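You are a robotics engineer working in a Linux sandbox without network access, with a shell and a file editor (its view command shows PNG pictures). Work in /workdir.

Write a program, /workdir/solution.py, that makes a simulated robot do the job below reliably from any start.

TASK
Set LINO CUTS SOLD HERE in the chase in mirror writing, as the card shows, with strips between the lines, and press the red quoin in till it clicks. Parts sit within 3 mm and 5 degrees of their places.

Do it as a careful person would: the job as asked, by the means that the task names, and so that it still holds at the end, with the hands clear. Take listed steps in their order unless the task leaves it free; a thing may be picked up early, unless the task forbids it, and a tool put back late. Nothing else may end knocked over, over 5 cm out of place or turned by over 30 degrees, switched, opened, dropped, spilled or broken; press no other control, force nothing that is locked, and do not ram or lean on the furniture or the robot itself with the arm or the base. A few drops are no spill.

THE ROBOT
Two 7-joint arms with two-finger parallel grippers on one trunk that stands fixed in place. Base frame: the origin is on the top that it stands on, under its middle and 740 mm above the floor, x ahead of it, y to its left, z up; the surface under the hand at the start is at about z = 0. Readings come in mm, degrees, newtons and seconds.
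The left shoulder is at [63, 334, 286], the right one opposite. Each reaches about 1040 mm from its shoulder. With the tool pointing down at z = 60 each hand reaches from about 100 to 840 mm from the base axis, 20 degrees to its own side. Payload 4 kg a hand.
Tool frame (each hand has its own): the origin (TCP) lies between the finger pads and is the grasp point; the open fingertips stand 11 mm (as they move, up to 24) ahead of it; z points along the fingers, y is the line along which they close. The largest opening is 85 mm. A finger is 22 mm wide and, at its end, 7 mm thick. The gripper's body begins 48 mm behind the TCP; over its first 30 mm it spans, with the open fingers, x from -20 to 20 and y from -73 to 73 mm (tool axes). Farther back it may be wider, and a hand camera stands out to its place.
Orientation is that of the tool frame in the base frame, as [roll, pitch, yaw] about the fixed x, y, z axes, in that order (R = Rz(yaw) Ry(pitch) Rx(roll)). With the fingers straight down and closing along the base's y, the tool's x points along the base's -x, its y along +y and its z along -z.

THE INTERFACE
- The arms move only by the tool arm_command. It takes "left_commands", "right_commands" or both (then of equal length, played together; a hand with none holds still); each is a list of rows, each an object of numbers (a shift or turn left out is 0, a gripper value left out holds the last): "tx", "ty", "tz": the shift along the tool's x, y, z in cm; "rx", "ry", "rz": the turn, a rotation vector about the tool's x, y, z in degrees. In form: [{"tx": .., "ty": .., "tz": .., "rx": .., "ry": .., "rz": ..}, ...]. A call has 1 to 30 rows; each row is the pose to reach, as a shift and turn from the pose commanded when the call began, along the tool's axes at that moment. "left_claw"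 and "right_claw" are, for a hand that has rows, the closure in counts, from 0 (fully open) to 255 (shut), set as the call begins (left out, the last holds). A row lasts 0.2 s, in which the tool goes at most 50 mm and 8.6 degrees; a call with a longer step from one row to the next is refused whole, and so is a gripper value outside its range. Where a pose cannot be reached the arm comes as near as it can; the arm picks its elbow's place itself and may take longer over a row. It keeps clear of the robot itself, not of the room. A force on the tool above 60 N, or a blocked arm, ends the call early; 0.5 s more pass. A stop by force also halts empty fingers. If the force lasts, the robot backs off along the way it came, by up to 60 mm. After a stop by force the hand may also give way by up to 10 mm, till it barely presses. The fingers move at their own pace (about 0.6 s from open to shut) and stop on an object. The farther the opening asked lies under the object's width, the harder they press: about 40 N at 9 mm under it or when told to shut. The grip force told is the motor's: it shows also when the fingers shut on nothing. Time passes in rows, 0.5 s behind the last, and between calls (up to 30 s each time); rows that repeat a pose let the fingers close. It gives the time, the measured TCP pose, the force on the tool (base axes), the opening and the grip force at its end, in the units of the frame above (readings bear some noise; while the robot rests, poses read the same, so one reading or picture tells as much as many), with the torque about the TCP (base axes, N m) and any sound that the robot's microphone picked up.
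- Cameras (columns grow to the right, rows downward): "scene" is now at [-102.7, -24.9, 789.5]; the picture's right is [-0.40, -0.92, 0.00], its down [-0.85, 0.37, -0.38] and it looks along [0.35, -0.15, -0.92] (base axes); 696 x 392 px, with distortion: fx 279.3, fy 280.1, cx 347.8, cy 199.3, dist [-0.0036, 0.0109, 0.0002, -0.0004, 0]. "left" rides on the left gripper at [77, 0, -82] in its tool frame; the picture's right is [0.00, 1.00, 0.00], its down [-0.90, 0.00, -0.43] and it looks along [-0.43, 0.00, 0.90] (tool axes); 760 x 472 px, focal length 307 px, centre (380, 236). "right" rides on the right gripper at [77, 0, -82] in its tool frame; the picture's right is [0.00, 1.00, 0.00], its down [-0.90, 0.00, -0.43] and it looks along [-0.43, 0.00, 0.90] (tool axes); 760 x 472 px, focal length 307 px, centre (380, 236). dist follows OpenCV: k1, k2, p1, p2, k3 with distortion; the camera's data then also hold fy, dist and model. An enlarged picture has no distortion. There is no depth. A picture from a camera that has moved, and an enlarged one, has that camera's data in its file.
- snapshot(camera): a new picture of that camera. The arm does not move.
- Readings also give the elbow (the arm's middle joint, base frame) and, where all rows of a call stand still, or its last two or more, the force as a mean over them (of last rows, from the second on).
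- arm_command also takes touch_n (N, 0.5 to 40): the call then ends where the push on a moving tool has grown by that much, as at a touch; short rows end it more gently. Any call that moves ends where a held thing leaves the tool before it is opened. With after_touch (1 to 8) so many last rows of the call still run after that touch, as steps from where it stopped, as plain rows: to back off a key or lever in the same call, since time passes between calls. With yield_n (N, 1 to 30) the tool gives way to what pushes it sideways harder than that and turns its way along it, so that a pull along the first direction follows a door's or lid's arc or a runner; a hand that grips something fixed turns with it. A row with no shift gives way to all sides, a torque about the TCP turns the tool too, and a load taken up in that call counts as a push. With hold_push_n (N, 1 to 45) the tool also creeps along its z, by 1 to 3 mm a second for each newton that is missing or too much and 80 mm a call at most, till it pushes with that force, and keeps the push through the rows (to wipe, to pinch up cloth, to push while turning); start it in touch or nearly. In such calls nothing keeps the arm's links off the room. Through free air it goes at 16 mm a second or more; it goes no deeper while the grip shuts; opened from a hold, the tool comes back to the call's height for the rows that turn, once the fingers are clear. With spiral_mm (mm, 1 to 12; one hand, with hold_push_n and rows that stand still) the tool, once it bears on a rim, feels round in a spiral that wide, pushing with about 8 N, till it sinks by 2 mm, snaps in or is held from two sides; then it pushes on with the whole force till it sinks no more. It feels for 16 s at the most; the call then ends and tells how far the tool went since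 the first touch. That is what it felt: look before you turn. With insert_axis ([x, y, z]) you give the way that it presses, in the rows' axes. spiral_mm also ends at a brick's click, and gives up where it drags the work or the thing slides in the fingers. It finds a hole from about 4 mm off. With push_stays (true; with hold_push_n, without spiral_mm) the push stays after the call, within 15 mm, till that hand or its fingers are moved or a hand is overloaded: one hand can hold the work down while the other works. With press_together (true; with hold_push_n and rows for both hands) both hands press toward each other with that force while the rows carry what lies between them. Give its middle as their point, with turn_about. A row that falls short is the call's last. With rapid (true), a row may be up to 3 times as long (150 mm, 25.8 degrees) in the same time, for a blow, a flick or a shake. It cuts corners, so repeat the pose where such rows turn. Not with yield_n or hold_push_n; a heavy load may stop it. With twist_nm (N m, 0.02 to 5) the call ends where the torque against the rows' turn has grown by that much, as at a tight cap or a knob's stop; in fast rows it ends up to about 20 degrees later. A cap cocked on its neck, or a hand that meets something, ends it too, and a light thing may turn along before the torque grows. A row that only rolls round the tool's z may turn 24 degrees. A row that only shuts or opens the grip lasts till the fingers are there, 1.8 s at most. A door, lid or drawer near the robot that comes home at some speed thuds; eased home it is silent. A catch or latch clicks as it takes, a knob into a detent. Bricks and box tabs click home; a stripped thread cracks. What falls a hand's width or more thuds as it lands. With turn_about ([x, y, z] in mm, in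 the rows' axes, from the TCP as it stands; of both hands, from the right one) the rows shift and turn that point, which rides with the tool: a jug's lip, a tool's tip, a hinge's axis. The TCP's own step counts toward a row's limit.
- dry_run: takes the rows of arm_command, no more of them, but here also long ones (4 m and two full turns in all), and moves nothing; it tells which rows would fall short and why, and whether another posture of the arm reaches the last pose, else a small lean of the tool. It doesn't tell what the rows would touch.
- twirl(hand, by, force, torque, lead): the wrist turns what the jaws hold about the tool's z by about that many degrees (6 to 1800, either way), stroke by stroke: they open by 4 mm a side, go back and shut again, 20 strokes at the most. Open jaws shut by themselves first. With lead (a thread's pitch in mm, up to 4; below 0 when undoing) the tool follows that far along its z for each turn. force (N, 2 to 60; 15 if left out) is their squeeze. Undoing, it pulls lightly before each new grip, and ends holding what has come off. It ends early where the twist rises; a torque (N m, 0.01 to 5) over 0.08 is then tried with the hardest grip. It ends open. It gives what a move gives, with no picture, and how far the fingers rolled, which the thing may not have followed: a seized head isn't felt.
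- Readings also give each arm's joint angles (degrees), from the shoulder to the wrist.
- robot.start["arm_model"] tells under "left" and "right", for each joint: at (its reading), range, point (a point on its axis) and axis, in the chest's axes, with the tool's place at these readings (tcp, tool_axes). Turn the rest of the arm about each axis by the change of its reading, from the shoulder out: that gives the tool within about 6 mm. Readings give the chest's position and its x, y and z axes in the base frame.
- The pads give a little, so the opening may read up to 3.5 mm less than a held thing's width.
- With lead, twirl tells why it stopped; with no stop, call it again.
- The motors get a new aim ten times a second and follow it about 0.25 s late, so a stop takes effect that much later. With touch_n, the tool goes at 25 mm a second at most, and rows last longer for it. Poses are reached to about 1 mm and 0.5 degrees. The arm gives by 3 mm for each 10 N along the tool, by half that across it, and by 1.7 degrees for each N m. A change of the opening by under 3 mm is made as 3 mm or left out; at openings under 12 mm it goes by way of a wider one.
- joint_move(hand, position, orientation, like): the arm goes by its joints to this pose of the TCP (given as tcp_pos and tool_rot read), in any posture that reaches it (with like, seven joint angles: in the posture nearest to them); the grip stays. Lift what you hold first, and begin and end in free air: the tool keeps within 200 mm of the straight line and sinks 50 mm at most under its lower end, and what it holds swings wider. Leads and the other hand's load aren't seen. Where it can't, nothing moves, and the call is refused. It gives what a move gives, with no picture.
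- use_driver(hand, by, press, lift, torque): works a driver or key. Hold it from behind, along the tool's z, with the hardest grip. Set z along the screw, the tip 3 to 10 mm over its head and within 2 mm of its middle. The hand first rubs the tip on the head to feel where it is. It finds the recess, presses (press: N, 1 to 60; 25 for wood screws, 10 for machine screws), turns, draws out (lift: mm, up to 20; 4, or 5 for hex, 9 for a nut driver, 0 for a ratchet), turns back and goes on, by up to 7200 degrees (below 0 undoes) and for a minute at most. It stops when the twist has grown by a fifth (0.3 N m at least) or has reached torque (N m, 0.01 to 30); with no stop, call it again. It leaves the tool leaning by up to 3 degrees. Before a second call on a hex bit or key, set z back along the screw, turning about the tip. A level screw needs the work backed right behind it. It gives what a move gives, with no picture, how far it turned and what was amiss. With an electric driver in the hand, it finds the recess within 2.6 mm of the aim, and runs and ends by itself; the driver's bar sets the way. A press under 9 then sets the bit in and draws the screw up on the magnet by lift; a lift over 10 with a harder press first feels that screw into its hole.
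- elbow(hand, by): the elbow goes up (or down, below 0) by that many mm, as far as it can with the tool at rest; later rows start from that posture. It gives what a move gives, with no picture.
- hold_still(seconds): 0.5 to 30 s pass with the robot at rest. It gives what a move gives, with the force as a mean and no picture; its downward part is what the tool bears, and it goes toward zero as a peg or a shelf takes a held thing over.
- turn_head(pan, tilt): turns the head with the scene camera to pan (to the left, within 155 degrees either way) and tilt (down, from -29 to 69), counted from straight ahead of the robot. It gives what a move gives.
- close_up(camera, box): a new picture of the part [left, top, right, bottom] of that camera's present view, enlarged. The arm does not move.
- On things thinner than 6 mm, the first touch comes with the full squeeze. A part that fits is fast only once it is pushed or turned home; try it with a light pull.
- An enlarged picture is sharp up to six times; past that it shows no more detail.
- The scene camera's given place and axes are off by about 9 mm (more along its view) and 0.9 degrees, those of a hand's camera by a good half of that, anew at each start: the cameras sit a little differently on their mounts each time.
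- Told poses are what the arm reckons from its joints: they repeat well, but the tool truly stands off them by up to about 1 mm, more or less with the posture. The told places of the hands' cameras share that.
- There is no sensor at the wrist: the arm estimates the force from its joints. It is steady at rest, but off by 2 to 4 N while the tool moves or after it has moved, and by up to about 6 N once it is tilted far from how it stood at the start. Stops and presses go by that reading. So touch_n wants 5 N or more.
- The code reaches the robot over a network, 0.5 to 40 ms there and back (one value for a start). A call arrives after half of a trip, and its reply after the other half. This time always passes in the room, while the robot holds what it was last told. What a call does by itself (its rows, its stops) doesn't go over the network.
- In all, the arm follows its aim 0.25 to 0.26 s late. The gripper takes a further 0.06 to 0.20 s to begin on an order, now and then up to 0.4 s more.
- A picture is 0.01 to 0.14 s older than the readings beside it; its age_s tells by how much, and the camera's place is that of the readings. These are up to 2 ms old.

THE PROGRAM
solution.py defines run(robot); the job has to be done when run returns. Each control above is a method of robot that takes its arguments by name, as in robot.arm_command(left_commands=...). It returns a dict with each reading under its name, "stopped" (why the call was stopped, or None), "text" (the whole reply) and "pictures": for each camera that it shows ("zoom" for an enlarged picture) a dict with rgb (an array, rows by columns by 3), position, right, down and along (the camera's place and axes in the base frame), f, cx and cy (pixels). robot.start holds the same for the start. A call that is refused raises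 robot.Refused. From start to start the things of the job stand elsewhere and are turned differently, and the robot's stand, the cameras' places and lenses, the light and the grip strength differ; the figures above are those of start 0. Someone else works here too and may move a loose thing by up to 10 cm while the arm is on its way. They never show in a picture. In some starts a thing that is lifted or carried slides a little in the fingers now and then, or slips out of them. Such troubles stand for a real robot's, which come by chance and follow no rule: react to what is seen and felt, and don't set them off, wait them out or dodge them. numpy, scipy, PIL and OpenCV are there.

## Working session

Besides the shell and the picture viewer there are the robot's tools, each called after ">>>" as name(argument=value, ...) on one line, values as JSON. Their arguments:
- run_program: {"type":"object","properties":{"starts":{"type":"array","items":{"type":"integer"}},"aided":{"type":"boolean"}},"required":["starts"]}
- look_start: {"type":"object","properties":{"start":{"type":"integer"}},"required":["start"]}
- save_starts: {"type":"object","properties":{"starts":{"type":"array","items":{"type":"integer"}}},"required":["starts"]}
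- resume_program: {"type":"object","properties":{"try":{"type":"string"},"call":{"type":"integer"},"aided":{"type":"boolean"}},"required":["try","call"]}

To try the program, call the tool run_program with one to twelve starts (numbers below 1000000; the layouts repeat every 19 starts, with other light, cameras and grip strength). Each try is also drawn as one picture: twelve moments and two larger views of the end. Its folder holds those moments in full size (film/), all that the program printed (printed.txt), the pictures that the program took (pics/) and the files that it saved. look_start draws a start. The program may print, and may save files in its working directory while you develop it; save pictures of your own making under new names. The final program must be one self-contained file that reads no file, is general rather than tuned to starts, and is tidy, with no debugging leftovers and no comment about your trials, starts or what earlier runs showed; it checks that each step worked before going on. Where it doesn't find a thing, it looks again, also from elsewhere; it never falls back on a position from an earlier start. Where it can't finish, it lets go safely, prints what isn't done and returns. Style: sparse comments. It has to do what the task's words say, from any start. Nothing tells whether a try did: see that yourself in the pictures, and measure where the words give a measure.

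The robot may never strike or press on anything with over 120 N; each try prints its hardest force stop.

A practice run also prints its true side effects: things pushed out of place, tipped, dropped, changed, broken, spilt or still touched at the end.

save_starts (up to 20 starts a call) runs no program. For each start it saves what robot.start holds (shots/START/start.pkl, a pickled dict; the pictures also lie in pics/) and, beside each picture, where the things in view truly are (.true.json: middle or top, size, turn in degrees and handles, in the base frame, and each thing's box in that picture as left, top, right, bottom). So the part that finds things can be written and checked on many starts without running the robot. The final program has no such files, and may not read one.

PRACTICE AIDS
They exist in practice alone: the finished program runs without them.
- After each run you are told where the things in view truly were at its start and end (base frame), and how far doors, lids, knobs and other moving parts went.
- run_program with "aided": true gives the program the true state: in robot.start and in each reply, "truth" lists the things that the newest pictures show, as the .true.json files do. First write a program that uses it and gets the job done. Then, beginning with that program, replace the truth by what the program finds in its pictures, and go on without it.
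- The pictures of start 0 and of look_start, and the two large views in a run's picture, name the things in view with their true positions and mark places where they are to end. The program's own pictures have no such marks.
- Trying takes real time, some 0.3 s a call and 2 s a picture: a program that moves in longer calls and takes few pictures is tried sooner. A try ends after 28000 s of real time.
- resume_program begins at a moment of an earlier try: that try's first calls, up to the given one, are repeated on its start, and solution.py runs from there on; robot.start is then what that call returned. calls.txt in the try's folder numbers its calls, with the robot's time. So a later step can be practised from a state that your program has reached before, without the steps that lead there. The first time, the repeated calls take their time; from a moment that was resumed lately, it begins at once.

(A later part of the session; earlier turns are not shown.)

```bash
cd /workdir; cat dev/src/d_arm.py dev/src/e_plan.py
```

```text
# ---------------------------------------------------------------- arms

class Camera:
    def __init__(self, robot, name, room, arm=None):
        self.robot, self.name, self.room, self.arm = robot, name, room, arm
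        self.fix, self.gains, self.wide, self.mount = np.zeros(6), None, None, None

    def view(self, reply, name):
        self.room.listen(reply)
        picture, gains = reply["pictures"][name], 1 if self.gains is None else self.gains
        if not self.arm:
            return View(picture, self.fix, gains, self.room)
        view = View(dict(picture, position=apply(self.arm.tool, CAMERA)), self.fix, gains, self.room)
        view.hide_fingers(self.arm.tool, self.arm.gap)
        return view

    def carrier(self):
        return self.arm.tool if self.arm else frame()

    def look(self):
        reply = self.robot.snapshot(camera=self.name)
        gains = white_balance(reply["pictures"][self.name]["rgb"])
        self.gains = self.gains if gains is None else gains
        self.wide = self.view(reply, self.name)
        self.mount = relative(self.carrier(), self.wide.told)
        return self.wide

    def enlarge(self, point, zoom):
        """A close-up of what lies around a point."""
        size = np.array(self.wide.rgb.shape[1::-1])
        half = size / np.clip(zoom, 1, 6) / 2
        middle = np.clip(self.wide.project(point, self.carrier() @ self.mount @ twist(self.fix)), half, size - half)
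        bounds = [int(round(value)) for value in np.r_[middle - half, middle + half]]
        return self.view(self.robot.close_up(camera=self.name, box=bounds), "zoom")


class Arm:
    def __init__(self, robot, side, room):
        self.robot, self.side, self.room = robot, side, room
        self.camera = Camera(robot, side, room, self)
        self.other = self.held = self.seen = None
        self.parked, self.calibrated, self.width, self.trail = False, False, 0.0, []
        self.read(robot.start)
        self.aim, self.at_rest = self.tool, self.bulk()

    def read(self, reply):
        def reading(name):
            return np.array(reply[f"{self.side}_{name}"], float)

        self.room.listen(reply)
        self.tool = frame(*reading("tcp_pos"), *reading("tool_rot")[::-1])
        self.gap, self.force, self.elbow = float(reading("finger_gap")), reading("contact_force"), reading("elbow")
        self.joints = reading("joint angles")
        self.flipped = self.joints[5] < 0
        self.last_joint = wrap(self.joints[6] + 180 * self.flipped) * (1 if self.side == "left" else -1)

    def rows(self, poses):
        return [dict(zip(("tx", "ty", "tz", "rx", "ry", "rz"), (untwist(relative(self.aim, pose)) / [10, 10, 10, 1, 1, 1]).tolist()))
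                for pose in poses]

    def follow(self, poses, opening=None, **options):
        """Moves through the poses, a row each; the reply, whose 'stopped' tells of a touch."""
        if opening is not None:
            options[f"{self.side}_claw"] = int(round(np.interp(opening, (0, 11.2, 22, 32, 52, 85.2), (255, 220, 190, 160, 100, 0))))
        self.parked = False
        for batch in np.array_split(np.array(poses), (len(poses) + 20) // 21):
            reply = self.robot.arm_command(**{f"{self.side}_commands": self.rows(batch)}, **options)
            self.read(reply)
            if self.held and self.gap < self.width - 4:
                kind, self.held, self.aim = self.held.kind, None, self.tool
                raise Trouble(f"the {kind} slipped out of the fingers")
            lag = untwist(relative(batch[-1], self.tool))
            if reply["stopped"] or "hold_push_n" in options or np.linalg.norm(lag[:3]) > 6 or np.linalg.norm(lag[3:]) > 3:
                self.aim = self.tool
                return dict(reply, stopped=reply["stopped"] or "hold_push_n" not in options and "fell short")
            # The commanded pose is never told, so it is tracked and drawn toward the readings in free air.
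            self.aim = batch[-1] @ twist(lag * (0 if "touch_n" in options else 0.25))
        return reply

    def line(self, goals, step, start=None):
        """Poses along straight lines through the goals."""
        poses, state = [], state_of(self.aim if start is None else start)
        for goal in goals:
            end = state_of(goal)
            end[3] = state[3] + wrap(end[3] - state[3])
            poses, state = poses + list(between(state, end, step, min(7.5, step))), end
        return poses

    def grip(self, opening):
        self.follow([self.aim] * 3, opening)
        self.width = self.gap

    def tips_at(self, point):
        """The pose, turned as now, that has the lowest corner of the shut fingertips at the point's height."""
        shift = point - apply(self.aim, (0, 0, fingertip(0))) + (0, 0, 11 * abs(self.aim[2, 0]))
        return frame(*shift) @ self.aim

    def let_go(self, wider):
        self.held = None
        self.grip(self.gap + wider)

    def rise(self, height=55.0, opening=None):
        """Lifts the hand straight up until the fingers and what they hold are this high."""
        lowest = apply(self.aim, self.shape()[self.shape()[:, 3] == 0, :3])[:, 2].min()
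        if lowest < height - 1:
            self.follow(self.line([frame(z=height - lowest) @ self.aim], 12), opening)

    def see_held(self):
        """Measures how the part sits in the fingers: once it is gripped, and then how far it has slid down."""
        held, edges = self.held, part_edges(self.held.kind)
        view = self.camera.enlarge(apply(self.tool @ held.pose, (0, 0, 8)), 3.5 if held.kind in WIDTH else 1.6)
        if self.seen is None:
            pose, share = fit_part(view, held.kind, self.tool @ held.pose, (3, 2, 1, 0.6), GRIPPED)
        else:
            fits = [view.fit(edges, frame(z=-slide) @ view.pose @ self.seen, (0.7, 0.6), (0.05, 0.2, 1, 0, 0.3, 0.3))
                    for slide in range(8)]
            pose, share = fits[np.argmax([share - 0.01 * slide for slide, (_, share) in enumerate(fits)])]
        if share < 0.48:
            raise Trouble(f"the {held.kind} does not sit well in the fingers")
        self.seen, held.pose = relative(view.pose, pose), relative(self.tool, pose)

    def shape(self, opening=None):
        hand, held = hand_shape(self.gap if opening is None else opening), self.held
        if held:
            points = np.vstack([corners(SIZE[held.kind]) * (share, 1, 1) for share in (1, 0.35)])
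            hand = np.vstack([hand, np.c_[apply(held.pose, points), np.zeros(len(points))]])
        return hand

    def bulk(self):
        """The arm as it stands, as obstacles for the other one."""
        middles, radii = arm_shape(self.side, self.tool[None], self.elbow[None], self.shape())
        return [box(frame(*middle), 0, 0, radius + 25) for middle, radius in zip(middles[0], radii) if radius > 30]

    def obstacles(self, beside=None):
        return self.room.boxes(beside) + self.other.at_rest

    def room_at(self, poses, hand=None, beside=None):
        """For each pose, the least distance from the arm's limits and the least from any obstacle."""
        gaps = clearances(self.side, poses, self.shape() if hand is None else hand, self.obstacles(beside))
        return gaps[:, :LIMITS].min(1), gaps[:, LIMITS:].min(1)

    def detours(self, start, end):
        """Stops to try on a way: round the shoulder, round the chase, back the way the hand came, and at random."""
        hub = SHOULDER[self.side][:2] @ (1, 1j)
        ends = np.array([start[:2], end[:2]]) @ (1, 1j) - hub
        middle = hub + abs(ends).mean() * np.exp(1j * np.angle(ends).mean())
        yield np.r_[middle.real, middle.imag, (start + end)[2:] / 2]
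        if self.held:
            places = apply(self.room.chase, list(product((-105, 0, 105), (self.room.filled_to() - 50, -150, 180), [0])))[:, :2]
            legs = np.linalg.norm(places[:, None] - [start[:2], end[:2]], axis=2)
            for index in np.argsort(legs.sum(1)):
                yield np.r_[places[index], (start + legs[index, 0] / legs[index].sum() * (end - start))[2:]]
        yield from (start + shift for shift in self.trail)
        random = np.random.default_rng(0)
        for spread in np.linspace(0.2, 2, 500):
            offset = spread * random.normal(size=6) * [90, 90, 60 * spread, 35, 10, 10]
            offset[2] = abs(offset[2])
            yield start + random.uniform(-0.2, 1.2, 3).clip(0, 1)[[0, 0, 0, 1, 2, 2]] * (end - start) + offset

    def route(self, goal, opening, shunned=()):
        """The states at the corners of a free way to the goal that carries nothing over what is shunned; or None."""
        start, end = state_of(self.aim), state_of(goal)
        _, bearings, lasts, _ = posture(self.side, np.array([self.aim, goal]))
        turn = bearings[1] - bearings[0] - lasts[1] + self.last_joint + wrap(lasts[0] - self.last_joint)
        end[3] = start[3] + turn + wrap(end[3] - start[3] - turn)
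        hand, obstacles = self.shape(max(self.gap, opening or 0)), self.obstacles()

        def gaps(poses):
            aside = [box_distance(apply(inverse, poses[:, :3, 3]), low, high) - margin for inverse, low, high, margin in shunned]
            return np.column_stack([clearances(self.side, poses, hand, obstacles), *aside])

        allowed = np.minimum(gaps(np.array([self.aim, goal])).min(0), 0) - 1

        def free(poses):
            return (gaps(poses) >= allowed).all()

        def extend(ways, stop):
            nearest = sorted(ways[1:], key=lambda way: np.linalg.norm(way[-1] - stop))[:2]
            return next((way + [stop] for way in ways[:1] + nearest if free(between(way[-1], stop, 22))), None)

        if free(between(start, end, 22)):
            return [start, end]
        trees = [[start]], [[end]]
        for stop in self.detours(start, end):
            if free(poses_of(stop[None])):
                ways = [extend(tree, stop) for tree in trees]
                if all(ways):
                    return ways[0] + ways[1][-2::-1]
                for tree, way in zip(trees, ways):
                    tree += [way] if way else []
        return None

    def travel(self, goal, opening=None):
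        stops = self.held and self.route(goal, opening, self.room.shunned()) or self.route(goal, opening)
        if stops is None:
            raise Blocked(f"the {self.side} hand finds no free way")
        self.trail = [stop - stops[-1] for stop in stops[-2::-1]]
        poses = np.vstack([between(a, b, 35) for a, b in zip(stops, stops[1:])] + [[goal]])
        # The elbow wanders as the hand moves, so it is put back up: more often near the wall or with a leaning hand.
        rows = int(np.interp(self.room.off_wall(SHOULDER[self.side]), (150, 350, 550), (3, 6, 20)))
        rows = min(rows, 5) if poses[:, 2, 2].max() > -0.9 else rows
        for batch in np.array_split(poses, (len(poses) + rows - 1) // rows):
            self.raise_elbow(30 + 2 * rows)
            stopped = self.follow(batch, opening)["stopped"]
            if stopped:
                raise Blocked(f"the {self.side} hand was stopped on its way: {stopped}")
        self.raise_elbow(30 + 2 * rows)

    def raise_elbow(self, leeway):
        if np.linalg.norm(posture(self.side, self.tool[None])[0][0] - self.elbow) > leeway:
            self.read(self.robot.elbow(hand=self.side, by=300))
        swing, lift, spin, bend, roll, pitch, last = self.joints
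        # An upright upper arm may have spun about itself, or the wrist flipped over; either would run into a stop.
        spun = abs(spin) > 80 and abs(lift) < 30
        if spun and self.tool[2, 3] > 130 or self.flipped and self.tool[2, 3] > 300:
            angles = Rotation.from_matrix(self.aim[:3, :3]).as_euler("xyz", degrees=True)
            roll, last = wrap(np.add((roll, last), 180 * self.flipped))
            like = [swing - spin, lift * np.cos(np.radians(spin)), 0, bend, roll, abs(pitch), last]
            with suppress(self.robot.Refused):
                self.read(self.robot.joint_move(hand=self.side, position=self.aim[:3, 3].tolist(),
                                                orientation=angles.tolist(), like=[float(angle) for angle in like]))

    def get_clear(self):
        """Shifts the hand, without turning it, the shortest way to where the whole arm has room."""
        shifts = np.array(sorted(product(range(-180, 181, 30), repeat=3), key=np.linalg.norm))
        ways = state_of(self.aim) + np.c_[shifts, 0 * shifts][:, None] * np.linspace(0, 1, 5)[:, None]
        gaps = clearances(self.side, poses_of(ways.reshape(-1, 6)), self.shape(), self.obstacles())
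        lack = np.minimum(gaps.reshape(len(shifts), 5, -1), 0)
        steady = (np.diff(lack, axis=1) > -0.5).all((1, 2))
        best = np.where(steady, lack[:, -1].sum(1), -np.inf).argmax()
        if best and self.follow(between(ways[best, 0], ways[best, -1], 20))["stopped"]:
            raise Blocked(f"the {self.side} arm is hemmed in")

    def travel_to_best(self, goals, costs, opening=None):
        """Goes to the cheapest of the goals that it can get to; whether there was one."""
        reach, room = self.room_at(goals, self.shape(opening))
        costs = np.asarray(costs) + 30 * ramp(-reach, -40, 0) + 30 * ramp(-room, -20, 0)
        for index in [index for index in np.argsort(costs) if min(reach[index], room[index]) > 0][:5]:
            try:
                self.travel(goals[index], opening)
                return True
            except Blocked:
                self.rise()
        return False

    def face(self, point, distance, yaw=None, slope=8):
        """Brings the hand's camera to look down at a point, about `slope` off the vertical."""
        goals, costs = [], []
        yaw = state_of(self.aim)[3] if yaw is None else yaw
        for turn, pitch, more in product(range(-180, 180, 15), (15, 0, -15, -30, 30), (0, 60, 140)):
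            pose = frame(yaw=yaw + turn, pitch=pitch) @ DOWN
            pose[:3, 3] = point - apply(pose, CAMERA + GAZE * (distance + more))
            if pose[2, 3] > 80:
                goals.append(pose)
                costs.append(0.6 * abs(turn) + abs(18 - pitch - slope) + more / 3)
        return self.travel_to_best(goals, costs, 85)

    def park(self):
        """Raises the hand and swings it out of the way of the other arm and of the scene camera."""
        if self.parked:
            return
        self.rise()
        outward = 1 if self.side == "left" else -1
        goals, costs = [], []
        perches = ((400, 380, 0), (290, 400, 0), (290, 470, 0), (750, 470, -40), (880, 470, -60))
        for bearing, turn, (radius, height, pitch) in product(range(75, -40, -5), (0, -90, 90, 180), perches):
            swing = frame(*SHOULDER[self.side][:2], height, outward * bearing)
            goals.append(swing @ frame(x=radius, pitch=pitch) @ frame(yaw=180 + turn) @ DOWN)
            spin = abs(wrap(state_of(goals[-1])[3] - state_of(self.aim)[3]))
            costs.append(-3 * bearing + (height + abs(radius - 400) / 2 + spin) / 10)
        if not self.travel_to_best(goals, costs):
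            raise Blocked(f"the {self.side} arm cannot get out of the way")
        self.parked, self.at_rest = True, self.bulk()


# ---------------------------------------------------------------- what goes where, and how it is held

HOVER, PRESS, MOST_LEAN, NO_WAY = 42.0, 0.7, 62.0, 1000


class Slot:
    """A part's place in the chase, with all before it pushed up to the head and the right side."""

    def __init__(self, kind, x, y, ends_line=False):
        self.kind, self.x, self.y, self.ends_line = kind, x, y, ends_line
        self.pose, self.setback = frame(x, y, BED), 19.0 if kind == "strip" else 0.0

    def way_in(self):
        """Poses of the part in the chase: it comes down with room to spare and slides up to its neighbours."""
        x, y = self.x, self.y - self.setback
        if self.kind in WIDTH and not self.ends_line:
            return [frame(x - 3, y - 3, 30), frame(x - 3, y - 3, BED + 1), frame(x + PRESS, y + PRESS, BED + 1), frame(x, y, BED)]
        if self.kind in WIDTH:
            level = RIM + 2.5
            return [frame(x - 3, y - 2.5, 30), frame(x - 3, y - 2.5, level), frame(x + PRESS, y - 2.5, level),
                    frame(x + PRESS / 2, y - 2.5, BED + 1), frame(x + PRESS / 2, y + PRESS, BED + 1), frame(x, y, BED)]
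        if self.kind == "quoin":
            level = RIM + 2.5
            return [frame(x, y - 3, 32), frame(x, y - 3, level), frame(x, y + 1 + PRESS, level), frame(x, y, level),
                    frame(x, y, BED + 4)]
        return [frame(x - 2.5, y, 32), frame(x - 2.5, y, RIM + 4), frame(x - 2.5, y, RIM, pitch=4.5),
                frame(x + PRESS / 2, y, RIM, pitch=4.5), frame(x + PRESS / 2, y, RIM - 5), frame(x, y, BED)]


def layout():
    slots, y = [], INNER[1]
    for line in LINES:
        if slots:
            slots.append(Slot("strip", INNER[0] - 50, y - 8))
            y -= 16
        x = INNER[0]
        for index, letter in enumerate(line, 1):
            slots.append(Slot(letter, x - WIDTH[letter] / 2, y - 15, index == len(line)))
            x -= WIDTH[letter]
        y -= 30
    return slots + [Slot("quoin", 0, (y - INNER[1]) / 2)]


class Grip:
    """A way to hold a part: the tool's pose in the part's frame, the width held and the opening before."""

    def __init__(self, part, tips, width, spare, cost):
        self.part, self.width, self.opening, self.cost = part, width, width + 2 * spare, cost
        self.pose = tips @ DOWN @ frame(z=-fingertip(width))

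    def tools(self, pose):
        return [frame(z=height) @ pose @ self.pose for height in (0, HOVER / 2, HOVER)]


def setting_grips(part, lean):
    """Grips that keep the fingers above the rim and off the letter beside."""
    kind, grips = part.kind, []
    for flip, yaw, pitch, spare in product((0, 180) if kind in SYMMETRIC else (0,), (0, 180), {lean, -lean}, (12, 8, 5)):
        slope = np.sin(np.radians(pitch))
        if kind in WIDTH:
            x, z, width = min(0, WIDTH[kind] / 2 - 13.5 - 8 * max(slope, 0)), RIM - BED + 1 + 11 * abs(slope), 30
        else:
            x, z, width = (0, 4 + 5 * abs(slope), 16) if kind == "strip" else (0, KNOB[2] - 7, KNOB[1])
        tips = frame(yaw=flip) @ frame(x, 0, z, pitch=pitch) @ frame(yaw=yaw)
        grips.append((flip, Grip(part, tips, width, spare, 12 - spare)))
    return grips


def fetching_grips(part):
    """Any grip that will do to shift an upright part, leaning if need be."""
    kind, grips = part.kind, []
    length, depth, height = KNOB if kind == "quoin" else SIZE[kind]
    sides = [(0, depth), (180, depth)] + [(90, length), (270, length)] * (kind in WIDTH)
    skews = (0, -14, 14) if kind in WIDTH else (0,)
    shifts = (0, -25, 25) if kind == "strip" else (0,) if part.stands_on_table() else (0, -7, 7)
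    for (yaw, width), skew, x, pitch, roll, spare in product(sides, skews, shifts, range(-60, 61, 10), (0, -10, 10), (12, 7)):
        low = 11 * abs(np.sin(np.radians(pitch))) + (width / 2 + spare + 7) * abs(np.sin(np.radians(roll)))
        z = max(height - (11 if part.stands_on_table() else 6), low + 2)
        cost = abs(pitch) + 3 * abs(roll) + 2 * abs(skew) + abs(x) / 2 + 2 * (12 - spare)
        if z < height - 4:
            grips.append(Grip(part, frame(x, 0, z, yaw + skew, pitch, roll), width, spare, cost))
    return grips


def turning_grips(part):
    """Grips on a tipped part, from above or leaning far enough to turn it over."""
    kind, grips = part.kind, []
    length, depth, height = part.solids()[-1]
    axes = [(frame(), depth), (frame(yaw=90), length), (frame(roll=90), height)]
    backs = dict(quoin=(0,), strip=(3,)).get(kind, (0, 4))
    for (axis, width), pitch, flip, back, spare in product(axes, range(-180, 180, 15), (0, 180), backs, (12, 7)):
        tips = frame(z=height / 2) @ axis @ frame(pitch=pitch) @ frame(z=back, yaw=flip)
        if kind == "quoin" and width == length:
            if abs(pitch) > 90:
                continue
            tips = frame(z=11 * abs(tips[2, 0])) @ tips
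        placed = part.pose @ tips
        if width < 60 and abs(placed[2, 1]) < 0.5 and slant(placed) < MOST_LEAN:
            grips.append(Grip(part, tips, width, spare, slant(placed) / 2 + 40 * placed[2, 0] + 2 * (12 - spare) + 3 * back))
    return grips


def landings(grip):
    """The stances in which this grip can lay its part down, no more tipped than it is now."""
    part = grip.part
    # A strip is too long to be held by its ends: it is tilted until it rolls over when let go.
    options = stances(part.kind) + [frame(z=7) @ stance("strip", roll=40)] * (part.kind == "strip" and part.turns_needed())
    return [Part(part.kind, option) for option in options
            if slant(option @ grip.pose @ DOWN) < MOST_LEAN and slant(option) < slant(part.pose) + 45]


def settled(kind, pose):
    """The part once it has been let go at this pose."""
    return Part(kind, pose if slant(pose) > 45 else frame(*pose[:2, 3], 0, yaw_of(pose)))


def strain(arm, grips, poses, beside, opening=None):
    """How hard it is to be at these parts' poses with these grips; infinite where the arm cannot."""
    result = np.zeros(len(grips))
    openings = np.array([grip.opening if opening is None else grip.width + opening for grip in grips])
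    for value in np.unique(openings):
        chosen = np.flatnonzero(openings == value)
        tools = np.array([grips[index].tools(poses[index]) for index in chosen])
        reach, room = (gap.reshape(len(chosen), -1).min(1) for gap in arm.room_at(tools.reshape(-1, 4, 4), hand_shape(value), beside))
        result[chosen] = np.where(np.minimum(reach, room) > 0, 25 * ramp(-reach, -60, 0) + 10 * ramp(-room, -3, 0), np.inf)
    return result
```

```bash
cd /workdir; sed -n 1,290p dev/src/f_job.py
```

```text
# ---------------------------------------------------------------- the job

class Job:
    def __init__(self, robot):
        self.robot, self.room = robot, Room()
        self.left, self.right = self.arms = [Arm(robot, side, self.room) for side in ("left", "right")]
        self.left.other, self.right.other = self.right, self.left
        self.scene, self.active = Camera(robot, "scene", self.room), self.left
        self.slots, self.unclear, self.failed, self.searches = layout(), [], [], 0

    # -- finding things

    def see_board(self, camera, view, name):
        pose, score = find_board(view, name)
        if name == "card" and 0.2 < score < 0.75:
            pose, score = find_board(camera.enlarge(apply(pose, (0, 60, 100)), view.grain(pose[:3, 3]) / 1.2), name)
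        if score > dict(card=0.45, sheet=0.58)[name]:
            self.room.boards[name] = pose

    def map_room(self):
        room, view = self.room, self.scene.look()
        for name in BOARDS:
            self.see_board(self.scene, view, name)
        if room.boards:
            room.wall, room.outline = find_wall(view, room.boards), table_outline(view)
        return view

    def get_bearings(self):
        room = self.room
        for pan, tilt in ((0, 62), (-30, 55), (30, 55), (0, 45)):
            self.robot.turn_head(pan=pan, tilt=tilt)
            view = self.map_room()
            room.chase = find_chase(view) if room.chase is None else room.chase
            if room.chase is not None and "sheet" in room.boards:
                break
        else:
            raise Trouble("the chase and the instruction sheet were not both found")
        for arm in self.arms:
            arm.get_clear()
            arm.at_rest = arm.bulk()
        for arm in self.arms:
            arm.park()
        self.map_room()
        self.calibrate_cameras()
        self.find_card()

    def calibrate_cameras(self):
        """Finds how the cameras truly sit, with the chase as the gauge; it must not move meanwhile."""
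        room = self.room
        self.find_chase_again()
        before = find_chase(self.scene.enlarge(room.chase[:3, 3], 1.6), room.chase)
        for arm in self.arms:
            arm.calibrated = room.off_wall(SHOULDER[arm.side]) > 250 and self.calibrate_hand(arm)
        if not any(arm.calibrated for arm in self.arms):
            raise Trouble("neither hand's camera gets a steady view of the chase")
        self.clear_hands()
        view = self.scene.enlarge(room.chase[:3, 3], 1.6)
        after = find_chase(view, room.chase)
        if after is not None:
            if before is not None and apart(before, after) > 6:
                raise Trouble("the chase was moved while it was measured")
            self.scene.fix = calibrate([view], [after], room.chase)[0]
            self.map_room()

    def find_card(self):
        sheet = self.room.boards["sheet"]
        for arm, x in product(self.arms[::-1], (330, 220)):
            if "card" not in self.room.boards:
                self.use(arm)
                if arm.face(apply(sheet, (x, -20, 60)), 420, yaw_of(sheet) + 90):
                    self.see_board(arm.camera, arm.camera.look(), "card")

    def calibrate_hand(self, arm):
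        """Corrects a hand's camera from views of the empty chase from all sides; whether they agree."""
        self.use(arm)
        offset = self.room.chase[:3, 3] - SHOULDER[arm.side]
        outward, views, seen = np.degrees(np.arctan2(offset[1], offset[0])), [], []
        for turn, distance in ((50, 260), (120, 190), (180, 310), (240, 190), (310, 240)):
            if arm.face(self.room.chase[:3, 3], distance, outward + turn):
                view = arm.camera.look()
                chase = find_chase(view, self.room.chase)
                if chase is not None:
                    views.append(view), seen.append(chase)
                    self.room.chase = chase
        if len(views) < 3 or any(apart(chase, seen[-1]) > 30 for chase in seen):
            return False
        fix, chase, misfit = calibrate(views, seen)
        if misfit < 0.6:
            arm.camera.fix, self.room.chase = fix, chase
        return misfit < 0.6

    def find_chase_again(self):
        self.clear_hands()
        chase = find_chase(self.scene.look(), None, self.room.filled_to())
        self.room.chase = self.room.chase if chase is None else chase

    def on_table(self, point):
        return cv2.pointPolygonTest(self.room.outline, (float(point[0]), float(point[1])), True) > 8

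    def accounted(self, name, point):
        """Whether a spot of colour belongs to a known part; a strip's fringe may pass for wood."""
        return any(part.distance(point) < (11 if colour_of(part.kind) == name else 5 if part.stands_on_table() else -99)
                   for part in self.room.loose)

    def refresh(self, view):
        """Finds anew the known parts that a view shows from near by; those that it found."""
        room = self.room
        room.loose = [part for part in room.loose if view.from_above(part.middle(), 2, 2.5)["table"].mean() < 0.6]
        near = [part for part in room.loose if view.grain(part.middle()) < 1.1 and view.shows(part.middle())[0]]
        return [part for part in near if part.sure and find_again(view, part)]

    def identify_stray(self, view, name, point):
        """The missing part that lies at a spot, tipped over or on the chase; or None."""
        room, kinds = self.room, tuple(kind for kind in self.missing() if colour_of(kind) == name)
        if not 0 < len(kinds) < 3:
            return None
        quoin = Part("quoin", room.chase @ self.slots[-1].pose)
        if name == "quoin" and quoin.distance(point) < 11:
            return quoin if len(self.remaining()) == 1 and sits_at(view, name, quoin.pose) else None
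        part = identify(view, kinds, point, BED) if on_chase(room.chase, point) else None
        if part:
            return Part(part.kind, part.pose, room.lies_level(part))
        _, share, pose, kind = lyings([view], kinds, point, room.floors(point))[0]
        return Part(kind, pose, sure=False) if share > 0.4 else None

    def survey(self, part):
        """Makes sure how a tipped or stray part lies, with views from above and from three sides."""
        point, part.sure = part.middle(), True
        arm = self.face(point, 190)
        if arm:
            views, yaw = [arm.camera.look()], state_of(arm.aim)[3]
            views += [arm.camera.look() for turn in (0, 120, 240) if arm.face(point, 190, yaw + turn, 33)]
            self.room.loose.remove(part)
            found = locate(views, [kind for kind in self.missing() if colour_of(kind) == colour_of(part.kind)], point)
            self.room.loose += [found] if found else []

    def look_around(self, camera):
        """Brings the list of loose parts up to date with all that a camera shows."""
        room, view = self.room, camera.look()
        self.refresh(view)
        closes, doubtful = [], []
        for name, point in spots(view, (room.outline.min(0), room.outline.max(0)), room.chase):
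            wanted = self.on_table(point) and (name != "quoin" or name in self.missing())
            if not wanted or view.grain(point) > (2 if camera.arm else 4.5) or self.accounted(name, point):
                continue
            ring = point + (35 if name == "wood" else 70) * np.array([(1, 0, 0), (-1, 0, 0), (0, 1, 0), (0, -1, 0)])
            close = next((close for close in closes if close.shows(ring).all()), None)
            if close is None:
                close = camera.enlarge(point, view.grain(point) / 0.7)
                closes.append(close)
            part = None if on_chase(room.chase, point) else identify(close, kinds_of(name), point)
            if part and not on_chase(room.chase, part.outline(), -2).any():
                room.loose = [other for other in room.loose if apart(other.pose, part.pose) > 14] + [part]
            doubtful.append((name, point, close))
        self.unclear = []
        for name, point, close in doubtful:
            if not self.accounted(name, point):
                part = self.identify_stray(close, name, point)
                room.loose += [part] if part else []
                self.unclear += [] if part else [point]

    def missing(self):
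        known = Counter(part.kind for part in self.room.loose + self.room.done)
        return list(Counter(slot.kind for slot in self.slots) - known)

    def face(self, point, distance):
        """The arm that has brought its camera over a point, or None."""
        for arm in sorted(self.arms, key=lambda arm: abs(np.linalg.norm(point - SHOULDER[arm.side]) - 500)
                          + 400 * (not arm.calibrated) + 80 * (arm is not self.active)):
            self.use(arm)
            if arm.face(point, distance):
                return arm
        return None

    def search(self):
        """Looks for the missing parts, first with the scene camera and then with the hands."""
        room = self.room
        self.clear_hands()
        self.look_around(self.scene)
        if not self.missing():
            return
        bare, points = table_map(self.scene.look())
        hidden = [point for point in points[::8, ::8][cv2.blur(bare.astype(np.float32), (9, 9))[::8, ::8] < 0.3]
                  if self.on_table(point) and room.off_wall(point) > 150]
        places = self.unclear + sorted(hidden, key=lambda point: np.linalg.norm(point - room.chase[:3, 3]))
        while places:
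            arm = self.face(places[0], 260)
            if arm:
                self.look_around(arm.camera)
                if not self.missing():
                    return
            places = [point for point in places if np.linalg.norm(point - places[0]) > 110]
        self.searches += 1
        if self.searches > 1:
            raise Lost(f"no {self.missing()[0]} was found")
        room.loose = []

    # -- handling parts

    def use(self, arm):
        arm.other.park()
        self.active = arm

    def clear_hands(self):
        self.active.park()
        self.active.other.park()

    def slot_plans(self, part, slot):
        """(cost, arm, grip, flip) for each way to hold a part in its slot, leaning only if the slot needs it."""
        for lean in (0, 6, 12, 18):
            flips, grips = zip(*setting_grips(part, lean))
            goals = [self.room.chase @ frame(slot.x, slot.y - slot.setback, BED, flip) for flip in flips]
            plans = [(cost + grip.cost + 12 * (arm is not self.active), arm, grip, flip) for arm in self.arms if arm.calibrated
                     for cost, grip, flip in zip(strain(arm, grips, goals, self.room.chase, 6), grips, flips) if np.isfinite(cost)]
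            if plans:
                return plans
        raise Lost(f"no hand reaches the place of the {slot.kind}")

    def setting_plans(self, part, slot):
        """Those of the slot's plans with which the part can be taken from where it lies."""
        plans, ready = [], part.sure and self.room.lies_level(part)
        for arm, group in groupby(self.slot_plans(part, slot) if ready else [], lambda plan: plan[1]):
            costs, _, grips, flips = zip(*group)
            costs += strain(arm, grips, [part.pose] * len(grips), part) + [self.penalty(arm, grip) for grip in grips]
            plans += [plan for plan in zip(costs, [arm] * len(grips), grips, flips) if np.isfinite(plan[0])]
        return plans

    def fetching_plans(self, part, turns):
        """(cost, arm, grip, stance) for each way to take a part and lay it down so that it needs so many more turns."""
        grips, plans = turning_grips(part) if part.turns_needed() else fetching_grips(part), []
        for arm in self.arms:
            for cost, grip in zip(strain(arm, grips, [part.pose] * len(grips), part), grips):
                if np.isfinite(cost):
                    cost += grip.cost + self.penalty(arm, grip) + 150 * (not arm.calibrated)
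                    plans += [(cost + slant(lying.pose @ grip.pose @ DOWN) / 2, arm, grip, lying.pose)
                              for lying in landings(grip) if lying.turns_needed() == turns]
        return plans

    def penalty(self, arm, grip):
        """Grips like those that have failed on a part are tried last."""
        tool = grip.part.pose @ grip.pose
        return sum(60 for side, pose in self.failed if side == arm.side and apart(pose, tool) < 25
                   and np.linalg.norm(untwist(relative(pose, tool))[3:]) < 15)

    def free_places(self, kind):
        """Bare places on the table with room for such a part, those near the chase first."""
        bare, points = table_map(self.scene.look())
        room, needed = cv2.distanceTransform(bare, cv2.DIST_L2, 5)[::5, ::5] * 5, 50 if kind in WIDTH else 75
        places = [point for point in points[::5, ::5][room > needed]
                  if all(part.distance(point) > needed for part in self.room.loose)]
        return sorted(places, key=lambda point: np.linalg.norm(point - self.room.chase[:3, 3]))[:200:2]

    def prospects(self, part):
        """How hard it is to take the next step with a part that lies so."""
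        slot = next((slot for slot in self.remaining() if slot.kind == part.kind), None)
        if part.turns_needed():
            plans = self.fetching_plans(part, part.turns_needed() - 1)
        else:
            plans = self.setting_plans(part, slot) if slot else [[0]]
        return min((plan[0] for plan in plans), default=np.inf)

    def resting_places(self, arm, grip, lying, places):
        """(cost, pose) for some poses on the table to which this grip can bring its part."""
        poses = [frame(*place, yaw) @ lying for place in places for yaw in range(0, 360, 30)]
        costs = strain(arm, [grip] * len(poses), poses, grip.part) + np.arange(len(poses)) // 12
        found = []
        for index in [index for index in np.argsort(costs) if np.isfinite(costs[index])][:120:2]:
            found.append((costs[index] + min(self.prospects(settled(grip.part.kind, poses[index])), NO_WAY), poses[index]))
            if sum(cost < NO_WAY for cost, _ in found) > 7:
                break
        return found

    def fetch(self, parts):
        """Tries to stand one of the parts up, or to shift it to where an arm can go on with it; whether there is a way."""
        self.clear_hands()
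        places = self.free_places(parts[0].kind)
        for turns in range(3):
            plans = [plan for part in parts for plan in self.fetching_plans(part, turns)]
            for _, arm, grip, lying in sorted(plans, key=lambda plan: plan[0])[:12]:
                found = [(cost, pose) for cost, pose in self.resting_places(arm, grip, lying, places) if cost < NO_WAY]
                if found:
                    if self.approach(arm, grip):
                        self.pick(arm, grip)
                        self.put_down(arm, found)
                    return True
        return False

    def bring_near(self, parts):
```

```bash
cd /workdir; sed -n 290,560p dev/src/f_job.py; cat dev/build.py; cat dev/h.py; cat dev/sl.sh
```

```text
    def bring_near(self, parts):
        """Fetches one of the parts; if all are hemmed in, goes nearer to the boards or shifts a neighbour."""
        room = self.room
        for part in parts:
            if not part.sure:
                return self.survey(part)
        if self.fetch(parts):
            return
        neighbours = [other for other in room.loose if other.sure and other not in parts
                      and any(apart(other.pose, part.pose) < 90 for part in parts)]
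        if any(self.fetch([other]) for other in neighbours):
            return
        if room.doubt < 0:
            raise Lost(f"no hand can get at the {parts[0].kind}")
        room.doubt -= 4.5

    def approach(self, arm, grip):
        """Brings the open hand over a part and looks; whether the grip can be made as planned."""
        part, planned = grip.part, grip.part.pose
        self.use(arm)
        self.failed.append((arm.side, planned @ grip.pose))
        arm.travel(grip.tools(planned)[-1], grip.opening)
        view = arm.camera.look()
        found = part in self.refresh(view)
        hidden = part in self.room.loose and part.stands_on_table() and not view.unscreened(part.outline()).all()
        if not found and not hidden:
            self.room.loose = [other for other in self.room.loose if other is not part]
            self.look_around(arm.camera)
            return False
        self.failed.pop()
        shift, turn = np.linalg.norm(untwist(relative(planned, part.pose)).reshape(2, 3), axis=1)
        if shift > 20 or turn > 10:
            return False
        return min(gap.min() for gap in arm.room_at(grip.tools(part.pose), hand_shape(grip.opening), part)) > -1

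    def pick(self, arm, grip):
        part = grip.part
        low, _, high = grip.tools(part.pose)
        self.failed.append((arm.side, low))
        self.room.loose.remove(part)
        arm.follow(arm.line([frame(z=-HOVER / 3) @ high], 12))
        if arm.follow(arm.line([low], 4.5), touch_n=8)["stopped"]:
            raise Trouble(f"the fingers met something on their way down to the {part.kind}")
        arm.grip(max(grip.width - 12, 0))
        if not -5 < arm.gap - grip.width < 8:
            arm.let_go(grip.opening - arm.gap)
            raise Trouble(f"the fingers did not close squarely on the {part.kind}")
        arm.held, arm.seen = Part(part.kind, relative(arm.tool, part.pose)), None
        self.failed.pop()

    def put_down(self, arm, places):
        held = arm.held
        arm.rise(HOVER)
        goals = [frame(z=HOVER) @ pose @ np.linalg.inv(held.pose) for _, pose in places]
        if not places or not arm.travel_to_best(goals, [cost for cost, _ in places]):
            raise Trouble(f"there is no way to put the {held.kind} down")
        low = frame(z=-HOVER) @ arm.aim
        arm.follow(arm.line([frame(z=12) @ low], 10))
        arm.follow(arm.line([low], 2), touch_n=6)
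        self.room.loose.append(settled(held.kind, min((pose for _, pose in places), key=lambda pose: abs(pose - low @ held.pose).sum())))
        arm.let_go(12)
        arm.rise()

    def see_chase(self, view, slot):
        """Finds the chase anew, most truly at the slot."""
        edges = chase_edges(self.room.filled_to())
        rough, _ = view.fit(edges, self.room.chase, (6, 3))
        chase, share = view.fit(edges, rough, (2, 1.2), (5, 5, 0.3, 0.3, 0.3, 3))
        _, ends = view.fit(edges[edges[:, 3] != 0], chase, (1.2,), np.zeros(6))
        if share < 0.42 or ends < 0.48:
            raise Trouble("the chase is not where it was")
        self.room.chase = frame(*apply(chase, (slot.x, slot.y, RIM))[:2], 0, yaw_of(chase)) @ frame(-slot.x, -slot.y)
        return self.room.chase

    def place(self, arm, slot, flip):
        def tool(pose):
            return self.room.chase @ pose @ frame(yaw=flip) @ np.linalg.inv(arm.held.pose)

        arm.see_held()
        arm.rise(HOVER)
        arm.travel(tool(frame(slot.x - 3, slot.y - slot.setback - 3, HOVER)))
        self.see_chase(arm.camera.look(), slot)
        arm.see_held()
        first, *tools = [tool(pose) for pose in slot.way_in()]
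        arm.follow(arm.line([first], 8))
        for force in (12, 18, 24):
            stopped = arm.follow(arm.line(tools, 2.5), touch_n=force)["stopped"]
            now, goal = (apply(pose, arm.held.pose[:3, 3]) for pose in (arm.tool, tools[-1]))
            if now[2] < BED + 2.3 or slot.kind != "strip" and (not stopped or now[2] < BED + 5):
                arm.let_go(8)
                return arm.rise(HOVER)
            if now[2] > RIM - 1.2:
                break
            # It has entered but rubs, and the hand has given way; or a strip's free end has caught on the rim.
            shift = now - goal + 2 * (slot.kind == "strip") * self.room.chase[:3, 0]
            tools = [frame(*shift) @ tools[-1], frame(*shift[:2]) @ tools[-1]]
        raise Trouble(f"the {slot.kind} met something on its way in")

    def push_strip(self, arm, slot, setback):
        """Slides the strip up to the line with the thin ends of the shut fingers, and draws them well back."""
        def tips(back, z=BED + 7):
            return arm.tips_at(apply(self.room.chase, (0, slot.y - 15 - back, z)))

        arm.follow(arm.line([tips(setback + 7, 34)], 6), 0)
        if not arm.follow(arm.line([tips(setback + 7), tips(6)], 4), touch_n=10)["stopped"]:
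            arm.follow(arm.line([tips(-2)], 1), touch_n=8)
        away = frame(*-9 * self.room.chase[:3, 1]) @ arm.aim
        arm.follow(arm.line([away], 4) + [away] + arm.line([frame(z=HOVER) @ away], 10, away), touch_n=25)

    def press_quoin(self, arm, slot):
        """Presses on the quoin's knob with the shut fingers, harder each time, until it clicks and stays in."""
        top = arm.tips_at(apply(self.room.chase @ slot.pose, (0, 0, KNOB[2])))
        for _ in range(3):
            arm.follow(arm.line([frame(z=16) @ top], 6) + [frame(z=16) @ top] * 3, 0)
            arm.follow(arm.line([top], 1.5), touch_n=6)
            for force in (18, 27, 36, 45, 45):
                arm.follow([arm.aim] * 12, hold_push_n=force, insert_axis=(-arm.aim[2, :3]).tolist())
                if self.room.locked:
                    break
            # The arm has given under the push, which is eased off slowly.
            arm.follow(arm.line([frame(z=force / 2 + 3) @ arm.aim], force / 30))
            arm.rise()
            if self.room.locked:
                return
        raise Trouble("the quoin does not click in")

    def misplaced(self, arm, slots):
        """The slots whose part is not seen in place, neither from here nor from two other sides."""
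        for turn in (None, 60, -120):
            middle = apply(self.room.chase, np.mean([slot.pose[:3, 3] for slot in slots], axis=0))
            if turn is None or arm.face(middle, 210, state_of(arm.aim)[3] + turn):
                view = arm.camera.look()
                slots = [slot for slot in slots if not sits_at(view, slot.kind, self.see_chase(view, slot) @ slot.pose)]
            if not slots:
                break
        return slots

    def finish(self, arm, slot, setback):
        """Pushes a strip or the quoin home, and checks that the part sits in its place."""
        if slot.kind == "quoin":
            self.press_quoin(arm, slot)
        for _ in range(3 if slot.kind == "strip" else 1):
            over = arm.aim
            if slot.kind == "strip":
                self.push_strip(arm, slot, setback)
            if not self.misplaced(arm, [slot]):
                return self.room.done.append(slot)
            arm.travel(frame(z=15) @ over)
        raise Trouble(f"the {slot.kind} does not sit in its place")

    def lies_ready(self, part, slot):
        """Whether a part lies in its place, or in the chase so that it only has to be pushed home."""
        place = relative(self.room.chase @ slot.pose, part.pose)
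        (x, y, z), turn = place[:3, 3], abs(yaw_of(place))
        turn = min(turn, 180 - turn) if slot.kind in SYMMETRIC else turn
        leeway, most_turn = (2.5, 4.5) if slot.kind in WIDTH else (4.5, 11)
        behind = slot.y + INNER[1] - 32 if slot.kind == "strip" else leeway
        return (part.kind == slot.kind and max(turn, slant(place)) < most_turn
                and abs(x) < leeway and -behind < y < leeway and z < leeway + 1.5)

    def finish_in_place(self, part, slot):
        room = self.room
        _, arm, grip, flip = min(self.slot_plans(part, slot), key=lambda plan: plan[0])
        setback = max(slot.y - relative(room.chase, part.pose)[1, 3], 0)
        self.use(arm)
        arm.travel(room.chase @ frame(slot.x, slot.y - setback, HOVER, flip) @ grip.pose)
        self.see_chase(arm.camera.look(), slot)
        room.loose.remove(part)
        self.finish(arm, slot, setback)

    def advance(self, slot):
        """Sets the slot's part, or else takes a step toward it."""
        if self.missing():
            return self.search()
        parts = self.room.strays()[:1] or [part for part in self.room.loose if part.kind == slot.kind]
        plans = [plan for part in parts if part.kind == slot.kind for plan in self.setting_plans(part, slot)]
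        if self.lies_ready(parts[0], slot) and not (plans and slot.kind in WIDTH):
            return self.finish_in_place(parts[0], slot)
        if not plans:
            return self.bring_near(parts)
        _, arm, grip, flip = min(plans, key=lambda plan: plan[0])
        if self.approach(arm, grip):
            self.pick(arm, grip)
            self.place(arm, slot, flip)
            self.finish(arm, slot, slot.setback)

    def empty_hand(self):
        arm = self.active
        if arm.held:
            arm.rise(HOVER)
            now = Part(arm.held.kind, arm.tool @ arm.held.pose)
            grip = Grip(now, frame(), arm.width, 7, 0)
            grip.pose, places = np.linalg.inv(arm.held.pose), self.free_places(now.kind)
            self.put_down(arm, [place for lying in landings(grip) for place in self.resting_places(arm, grip, lying.pose, places)])
        arm.rise()

    def take_stock(self):
        """After a mishap: empties the hand, and finds the chase, what is set in it and the loose parts anew."""
        room = self.room
        self.empty_hand()
        self.find_chase_again()
        self.look_around(self.scene)
        arm = self.face(room.chase[:3, 3], 240)
        if arm and arm.calibrated:
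            latest = [slot for slot in room.done if slot.y < room.filled_to() + 20]
            wrong = self.misplaced(arm, latest) if latest else []
            room.done = [slot for slot in room.done if slot not in wrong]
            room.loose = [part for part in room.loose if part not in room.strays()]
            self.look_around(arm.camera)

    def inspect(self):
        """Looks the locked forme over and takes the hands away."""
        room = self.room
        arm = self.face(room.chase[:3, 3], 240) or self.active
        wrong = self.misplaced(arm, [slot for slot in self.slots if slot.kind != "strip"])
        self.clear_hands()
        if not room.locked:
            room.done.remove(self.slots[-1])
            raise Trouble("the quoin has come loose")
        if wrong:
            room.done = [slot for slot in room.done if slot not in wrong]
            raise Lost("not every part is in its place")

    def remaining(self):
        return [slot for slot in self.slots if slot not in self.room.done]

    def work(self):
        tries, ready, shaken = Counter(), False, False
        while True:
            slot = next(iter(self.remaining()), None)
            tries[slot] += 1 if ready else 6
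            if tries[slot] > 30:
                raise Lost("too many tries have failed")
            try:
                if not ready:
                    self.get_bearings()
                    tries.clear()
                elif shaken:
                    self.take_stock()
                elif slot:
                    self.room.doubt = 14.0 if tries[slot] == 1 else self.room.doubt
                    self.advance(slot)
                else:
                    return self.inspect()
                ready, shaken = True, False
            except Trouble as trouble:
                print(f"Trying again: {trouble}.")
                shaken = True

    def give_up(self):
        for step in (self.empty_hand, self.clear_hands):
            with suppress(Trouble, Lost, self.robot.Refused):
                if self.room.wall is not None and self.room.chase is not None:
                    step()


def run(robot):
    job = Job(robot)
    try:
        job.work()
        print("Done: the lines are set and the quoin has clicked in.")
    except (Trouble, Lost, robot.Refused) as trouble:
        job.give_up()
        print(f"Not done: {trouble}. Not in place: {', '.join(slot.kind for slot in job.remaining()) or 'nothing'}.")
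import glob,sys
s=''.join(open(f).read() for f in sorted(glob.glob('/workdir/dev/src/*.py')))
for extra in sys.argv[1:]: s+='\n\n'+open('/workdir/dev/'+extra+'.py').read()
compile(s,'solution.py','exec'); open('/workdir/solution.py','w').write(s); print(len(s.splitlines()),'lines')
exec(open('/workdir/dev/lib.py').read())
import re
def ctx(run):
    L=open(f'/workdir/runs/{run}/log.txt').read().splitlines(); M=picmap(run); fix={}; side=None
    for l in L:
        if m:=re.search(r'calibrate_hand (left|right)',l): side=m[1]
        if m:=re.search(r'calibrate_hand -> \[(.*?)\] \[(.*?)\]',l): fix[side]=np.array(m[1].split(),float); c=np.array(m[2].split(),float); chase=frame(*c)
        if m:=re.search(r'get_bearings -> scene \[(.*?)\] boards (.*) wall \[(.*?)\]',l): fix['scene']=np.array(m[1].split(),float); B={k:frame(*v) for k,v in eval(m[2],dict(array=np.array)).items()}; wall=frame(*np.array(m[3].split(),float))
    moves=[]; RM=room_of(B); RM.chase=chase; RM.wall=wall
    for l in L:
        if m:=re.match(r"\[(\d+) \d+s\]     ([lr]) \d+ (?:\{.*?\})? \[(.*?)\] \[(.*?)\] F .* gap ([\d.]+)",l):
            moves.append((int(m[1]),dict(l='left',r='right')[m[2]],frame(*eval(m[3]),*eval(m[4])[::-1]),float(m[5])))
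    def view(call):
        f=M[call]; p=loadpic(f); cam=f.split('_')[-1][:-4]; wide=max(k for k in M if k<=call and 'zoom' not in M[k]); 
        P=pickle.load(open(f'/workdir/runs/{run}/poses.pkl','rb')); cam=P[call][1]['camera']
        wide=max(k for k in M if k<=call and M[k].endswith(cam+'.png')); g=white_balance(loadpic(M[wide])['rgb'])
        if cam=='scene': return View(p,fix[cam],g,RM),None
        _,_,tool,gap=[m for m in moves if m[0]<call and m[1]==cam][-1]
        v=View(dict(p,position=apply(tool,CAMERA)),fix[cam],1 if g is None else g,RM); v.hide_fingers(tool,gap); return v,tool
    return dict(room=RM,view=view,L=L,M=M,chase=chase,B=B,wall=wall,fix=fix,moves=moves)
# sl.sh run from to : short log
awk -v a=$2 -v b=$3 '{n=substr($1,2)+0; if(n>=a && n<=b) print}' /workdir/runs/$1/log.txt | grep -vE "^\[[0-9]+ [0-9]+s\]     |look_around (left|right|scene)|empty_hand|take_stock $|put_down $|identify_stray wood \[ *-[78]" | sed -E 's/ [A-Za-z]+\(-?[0-9]+,-?[0-9]+,-?[0-9]+\)//g; s/ +/ /g; s/\[([0-9]+) [0-9]+s\]/\1/' | cut -c1-${4:-170}
```

```bash
cd /workdir; bash dev/sl.sh 026_start4 225 330 200; cat dev/lib.py | head -60
```

```text
227 SET strip [0. 0. 0.] 0 
229 look_around -> 15 C(265,-291,-156,z15,s90) unclear [[-81.0, -514.0]]
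229 take_stock -> done 5
229 TRUTH letter c block [269.0, -300.0, 15.0] 24.0 [99. -6. 15.]
229 survey C [ 269.25 -300.2 15. ] slant 90
239 survey -> C [ 268.82 -298.54 15. ] slant 90 z [ 0.37 -0.93 0. ]
239 fetch C
245 approach right C [ 265.1 -289.3 15. 22. ] tool [ 274. -311. 36. 112. 28. 11.] open 49
257 identify_stray wood [ 267. -301.5 12. ]
257 identify_stray -> C [ 264.7 -288.8 15. 22. ] slant 90.0
257 identify_stray strip [ 165. -169.5 12. ]
257 look_around -> 15 C(265,-289,22,z15,s90) unclear [[165.0, -170.0]]
257 approach -> False [ 265.1 -289.3 15. 22. ] slant 90.0
257 survey C [ 268.49 -298.09 15. ] slant 90
281 survey -> C [ 267.92 -298.51 15. ] slant 90 z [ 0.41 -0.91 0. ]
281 fetch C
285 approach right C [ 263.8 -289.4 15. 24. ] tool [ 275. -316. 32. 114. 41. 18.] open 49
297 identify_stray wood [ 267. -298.5 12. ]
297 identify_stray -> C [ 264.8 -286.8 15. 20. ] slant 90.0
297 identify_stray wood [441. -22.5 12. ]
297 identify_stray wood [354. 43.5 12. ]
297 identify_stray wood [282. 52.5 12. ]
297 identify_stray wood [342. 82.5 12. ]
297 identify_stray wood [459. 97.5 12. ]
297 identify_stray strip [ 165. -178.5 12. ]
297 look_around -> 15 C(265,-287,20,z15,s90) unclear [[441.0, -22.0], [354.0, 44.0], [282.0, 52.0], [342.0, 82.0], [459.0, 98.0], [165.0, -178.0]]
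297 approach -> False [ 263.8 -289.4 15. 24. ] slant 90.0
297 survey C [ 268.25 -296.2 15. ] slant 90
320 survey -> C [ 267.68 -298.64 15. ] slant 90 z [ 0.41 -0.91 0. ]
320 fetch C
324 approach right C [ 263.6 -289.5 15. 24. ] tool [ 275. -316. 32. 114. 41. 18.] open 49
import glob,pickle,json,time,sys
for _f in sorted(glob.glob('/workdir/dev/src/*.py')): exec(compile(open(_f).read(),_f,'exec'))
View.__init__.__defaults__=(Room(),)
def room_of(B):
    r=Room(); r.boards=B; return r
np.set_printoptions(suppress=True,precision=2,linewidth=200)
def truth(s):
    th={}
    for c in ['scene','left','right']:
        for x in json.load(open(f'/workdir/shots/{s}/pics/000_{c}.true.json'))['things']: th[(x['name'],tuple(x['centre']))]=x
    return [(x['name'].split()[1].upper() if 'letter' in x['name'] else x['name'].split()[1],frame(*x['centre'][:2],0,x['yaw'])) for x in th.values()]
def start(s): return pickle.load(open(f'/workdir/shots/{s}/start.pkl','rb'))
def draw(im,view,pts,col=(0,0,255),s=1):
    for u,v in (view.project(pts)+.5)*s-.5: cv2.circle(im,(int(round(u*16)),int(round(v*16))),12,col,-1,cv2.LINE_AA,4)
def montage(ims,cols,name='a.png'):
    H=max(i.shape[0] for i in ims);W=max(i.shape[1] for i in ims)
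    ims=[np.pad(i,((0,H-i.shape[0]),(0,W-i.shape[1]),(0,0))) for i in ims]
    while len(ims)%cols: ims.append(ims[0]*0)
    cv2.imwrite('/workdir/pics/'+name,np.vstack([np.hstack(ims[k:k+cols]) for k in range(0,len(ims),cols)]))
def loadpic(path):
    p=json.load(open(path.replace('.png','.json'))); p['rgb']=cv2.imread(path)[:,:,::-1].copy(); return p
def picmap(run):
    calls=[int(l.split()[0]) for l in open(f'/workdir/runs/{run}/calls.txt') if l.split()[-1] in('snapshot','close_up')]
    files=sorted([f for f in glob.glob(f'/workdir/runs/{run}/pics/*.png') if not f.split('/')[-1].startswith('000')],key=lambda f:int(f.split('/')[-1].split('_')[0]))
    return dict(zip(calls,files))
```

```bash
cd /workdir; bash dev/sl.sh 026_start17 170 275 200
```

```text
171 approach right I [ 375. -0. 23. -120.] tool [360. 9. 29. 150. -23. -39.] open 40
203 identify_stray wood [712. 111. 12.]
203 look_around -> 18 unclear [[712.0, 111.0]]
203 approach -> False [ 375. -0. 23. -120.] slant 180.0
203 search ['I']
215 identify_stray wood [376. 3. 12.]
215 identify_stray -> I [376. 2. 23. 58.] slant 180.0
215 identify_stray wood [781. 270. 12.]
215 look_around -> 19 I(376,2,58,z23,s180) unclear [[781.0, 270.0]]
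215 survey I [376. 2. 13.] slant 180
228 survey -> quoin [768.92 178.68 6. ] slant 0 z [-0. -0. 1.]
228 search ['I']
235 identify_stray wood [376. 3. 12.]
235 identify_stray -> I [376. 2. 23. 58.] slant 180.0
235 identify_stray wood [784. 273. 12.]
235 look_around -> 19 I(376,2,58,z23,s180) unclear [[784.0, 273.0]]
235 survey I [376. 2. 13.] slant 180
249 survey -> quoin [768.92 178.68 6. ] slant 0 z [-0. -0. 1.]
249 search ['I']
255 identify_stray wood [376. 3. 12.]
255 identify_stray -> I [376. 2. 23. 58.] slant 180.0
255 look_around -> 19 I(376,2,58,z23,s180) unclear []
255 survey I [376. 2. 13.] slant 180
269 survey -> quoin [768.92 178.68 6. ] slant 0 z [-0. -0. 1.]
269 search ['I']
275 identify_stray wood [376. 3. 12.]
275 identify_stray -> I [376. 2. 23. 58.] slant 180.0
275 look_around -> 19 I(376,2,58,z23,s180) unclear []
275 survey I [376. 2. 13.] slant 180
```

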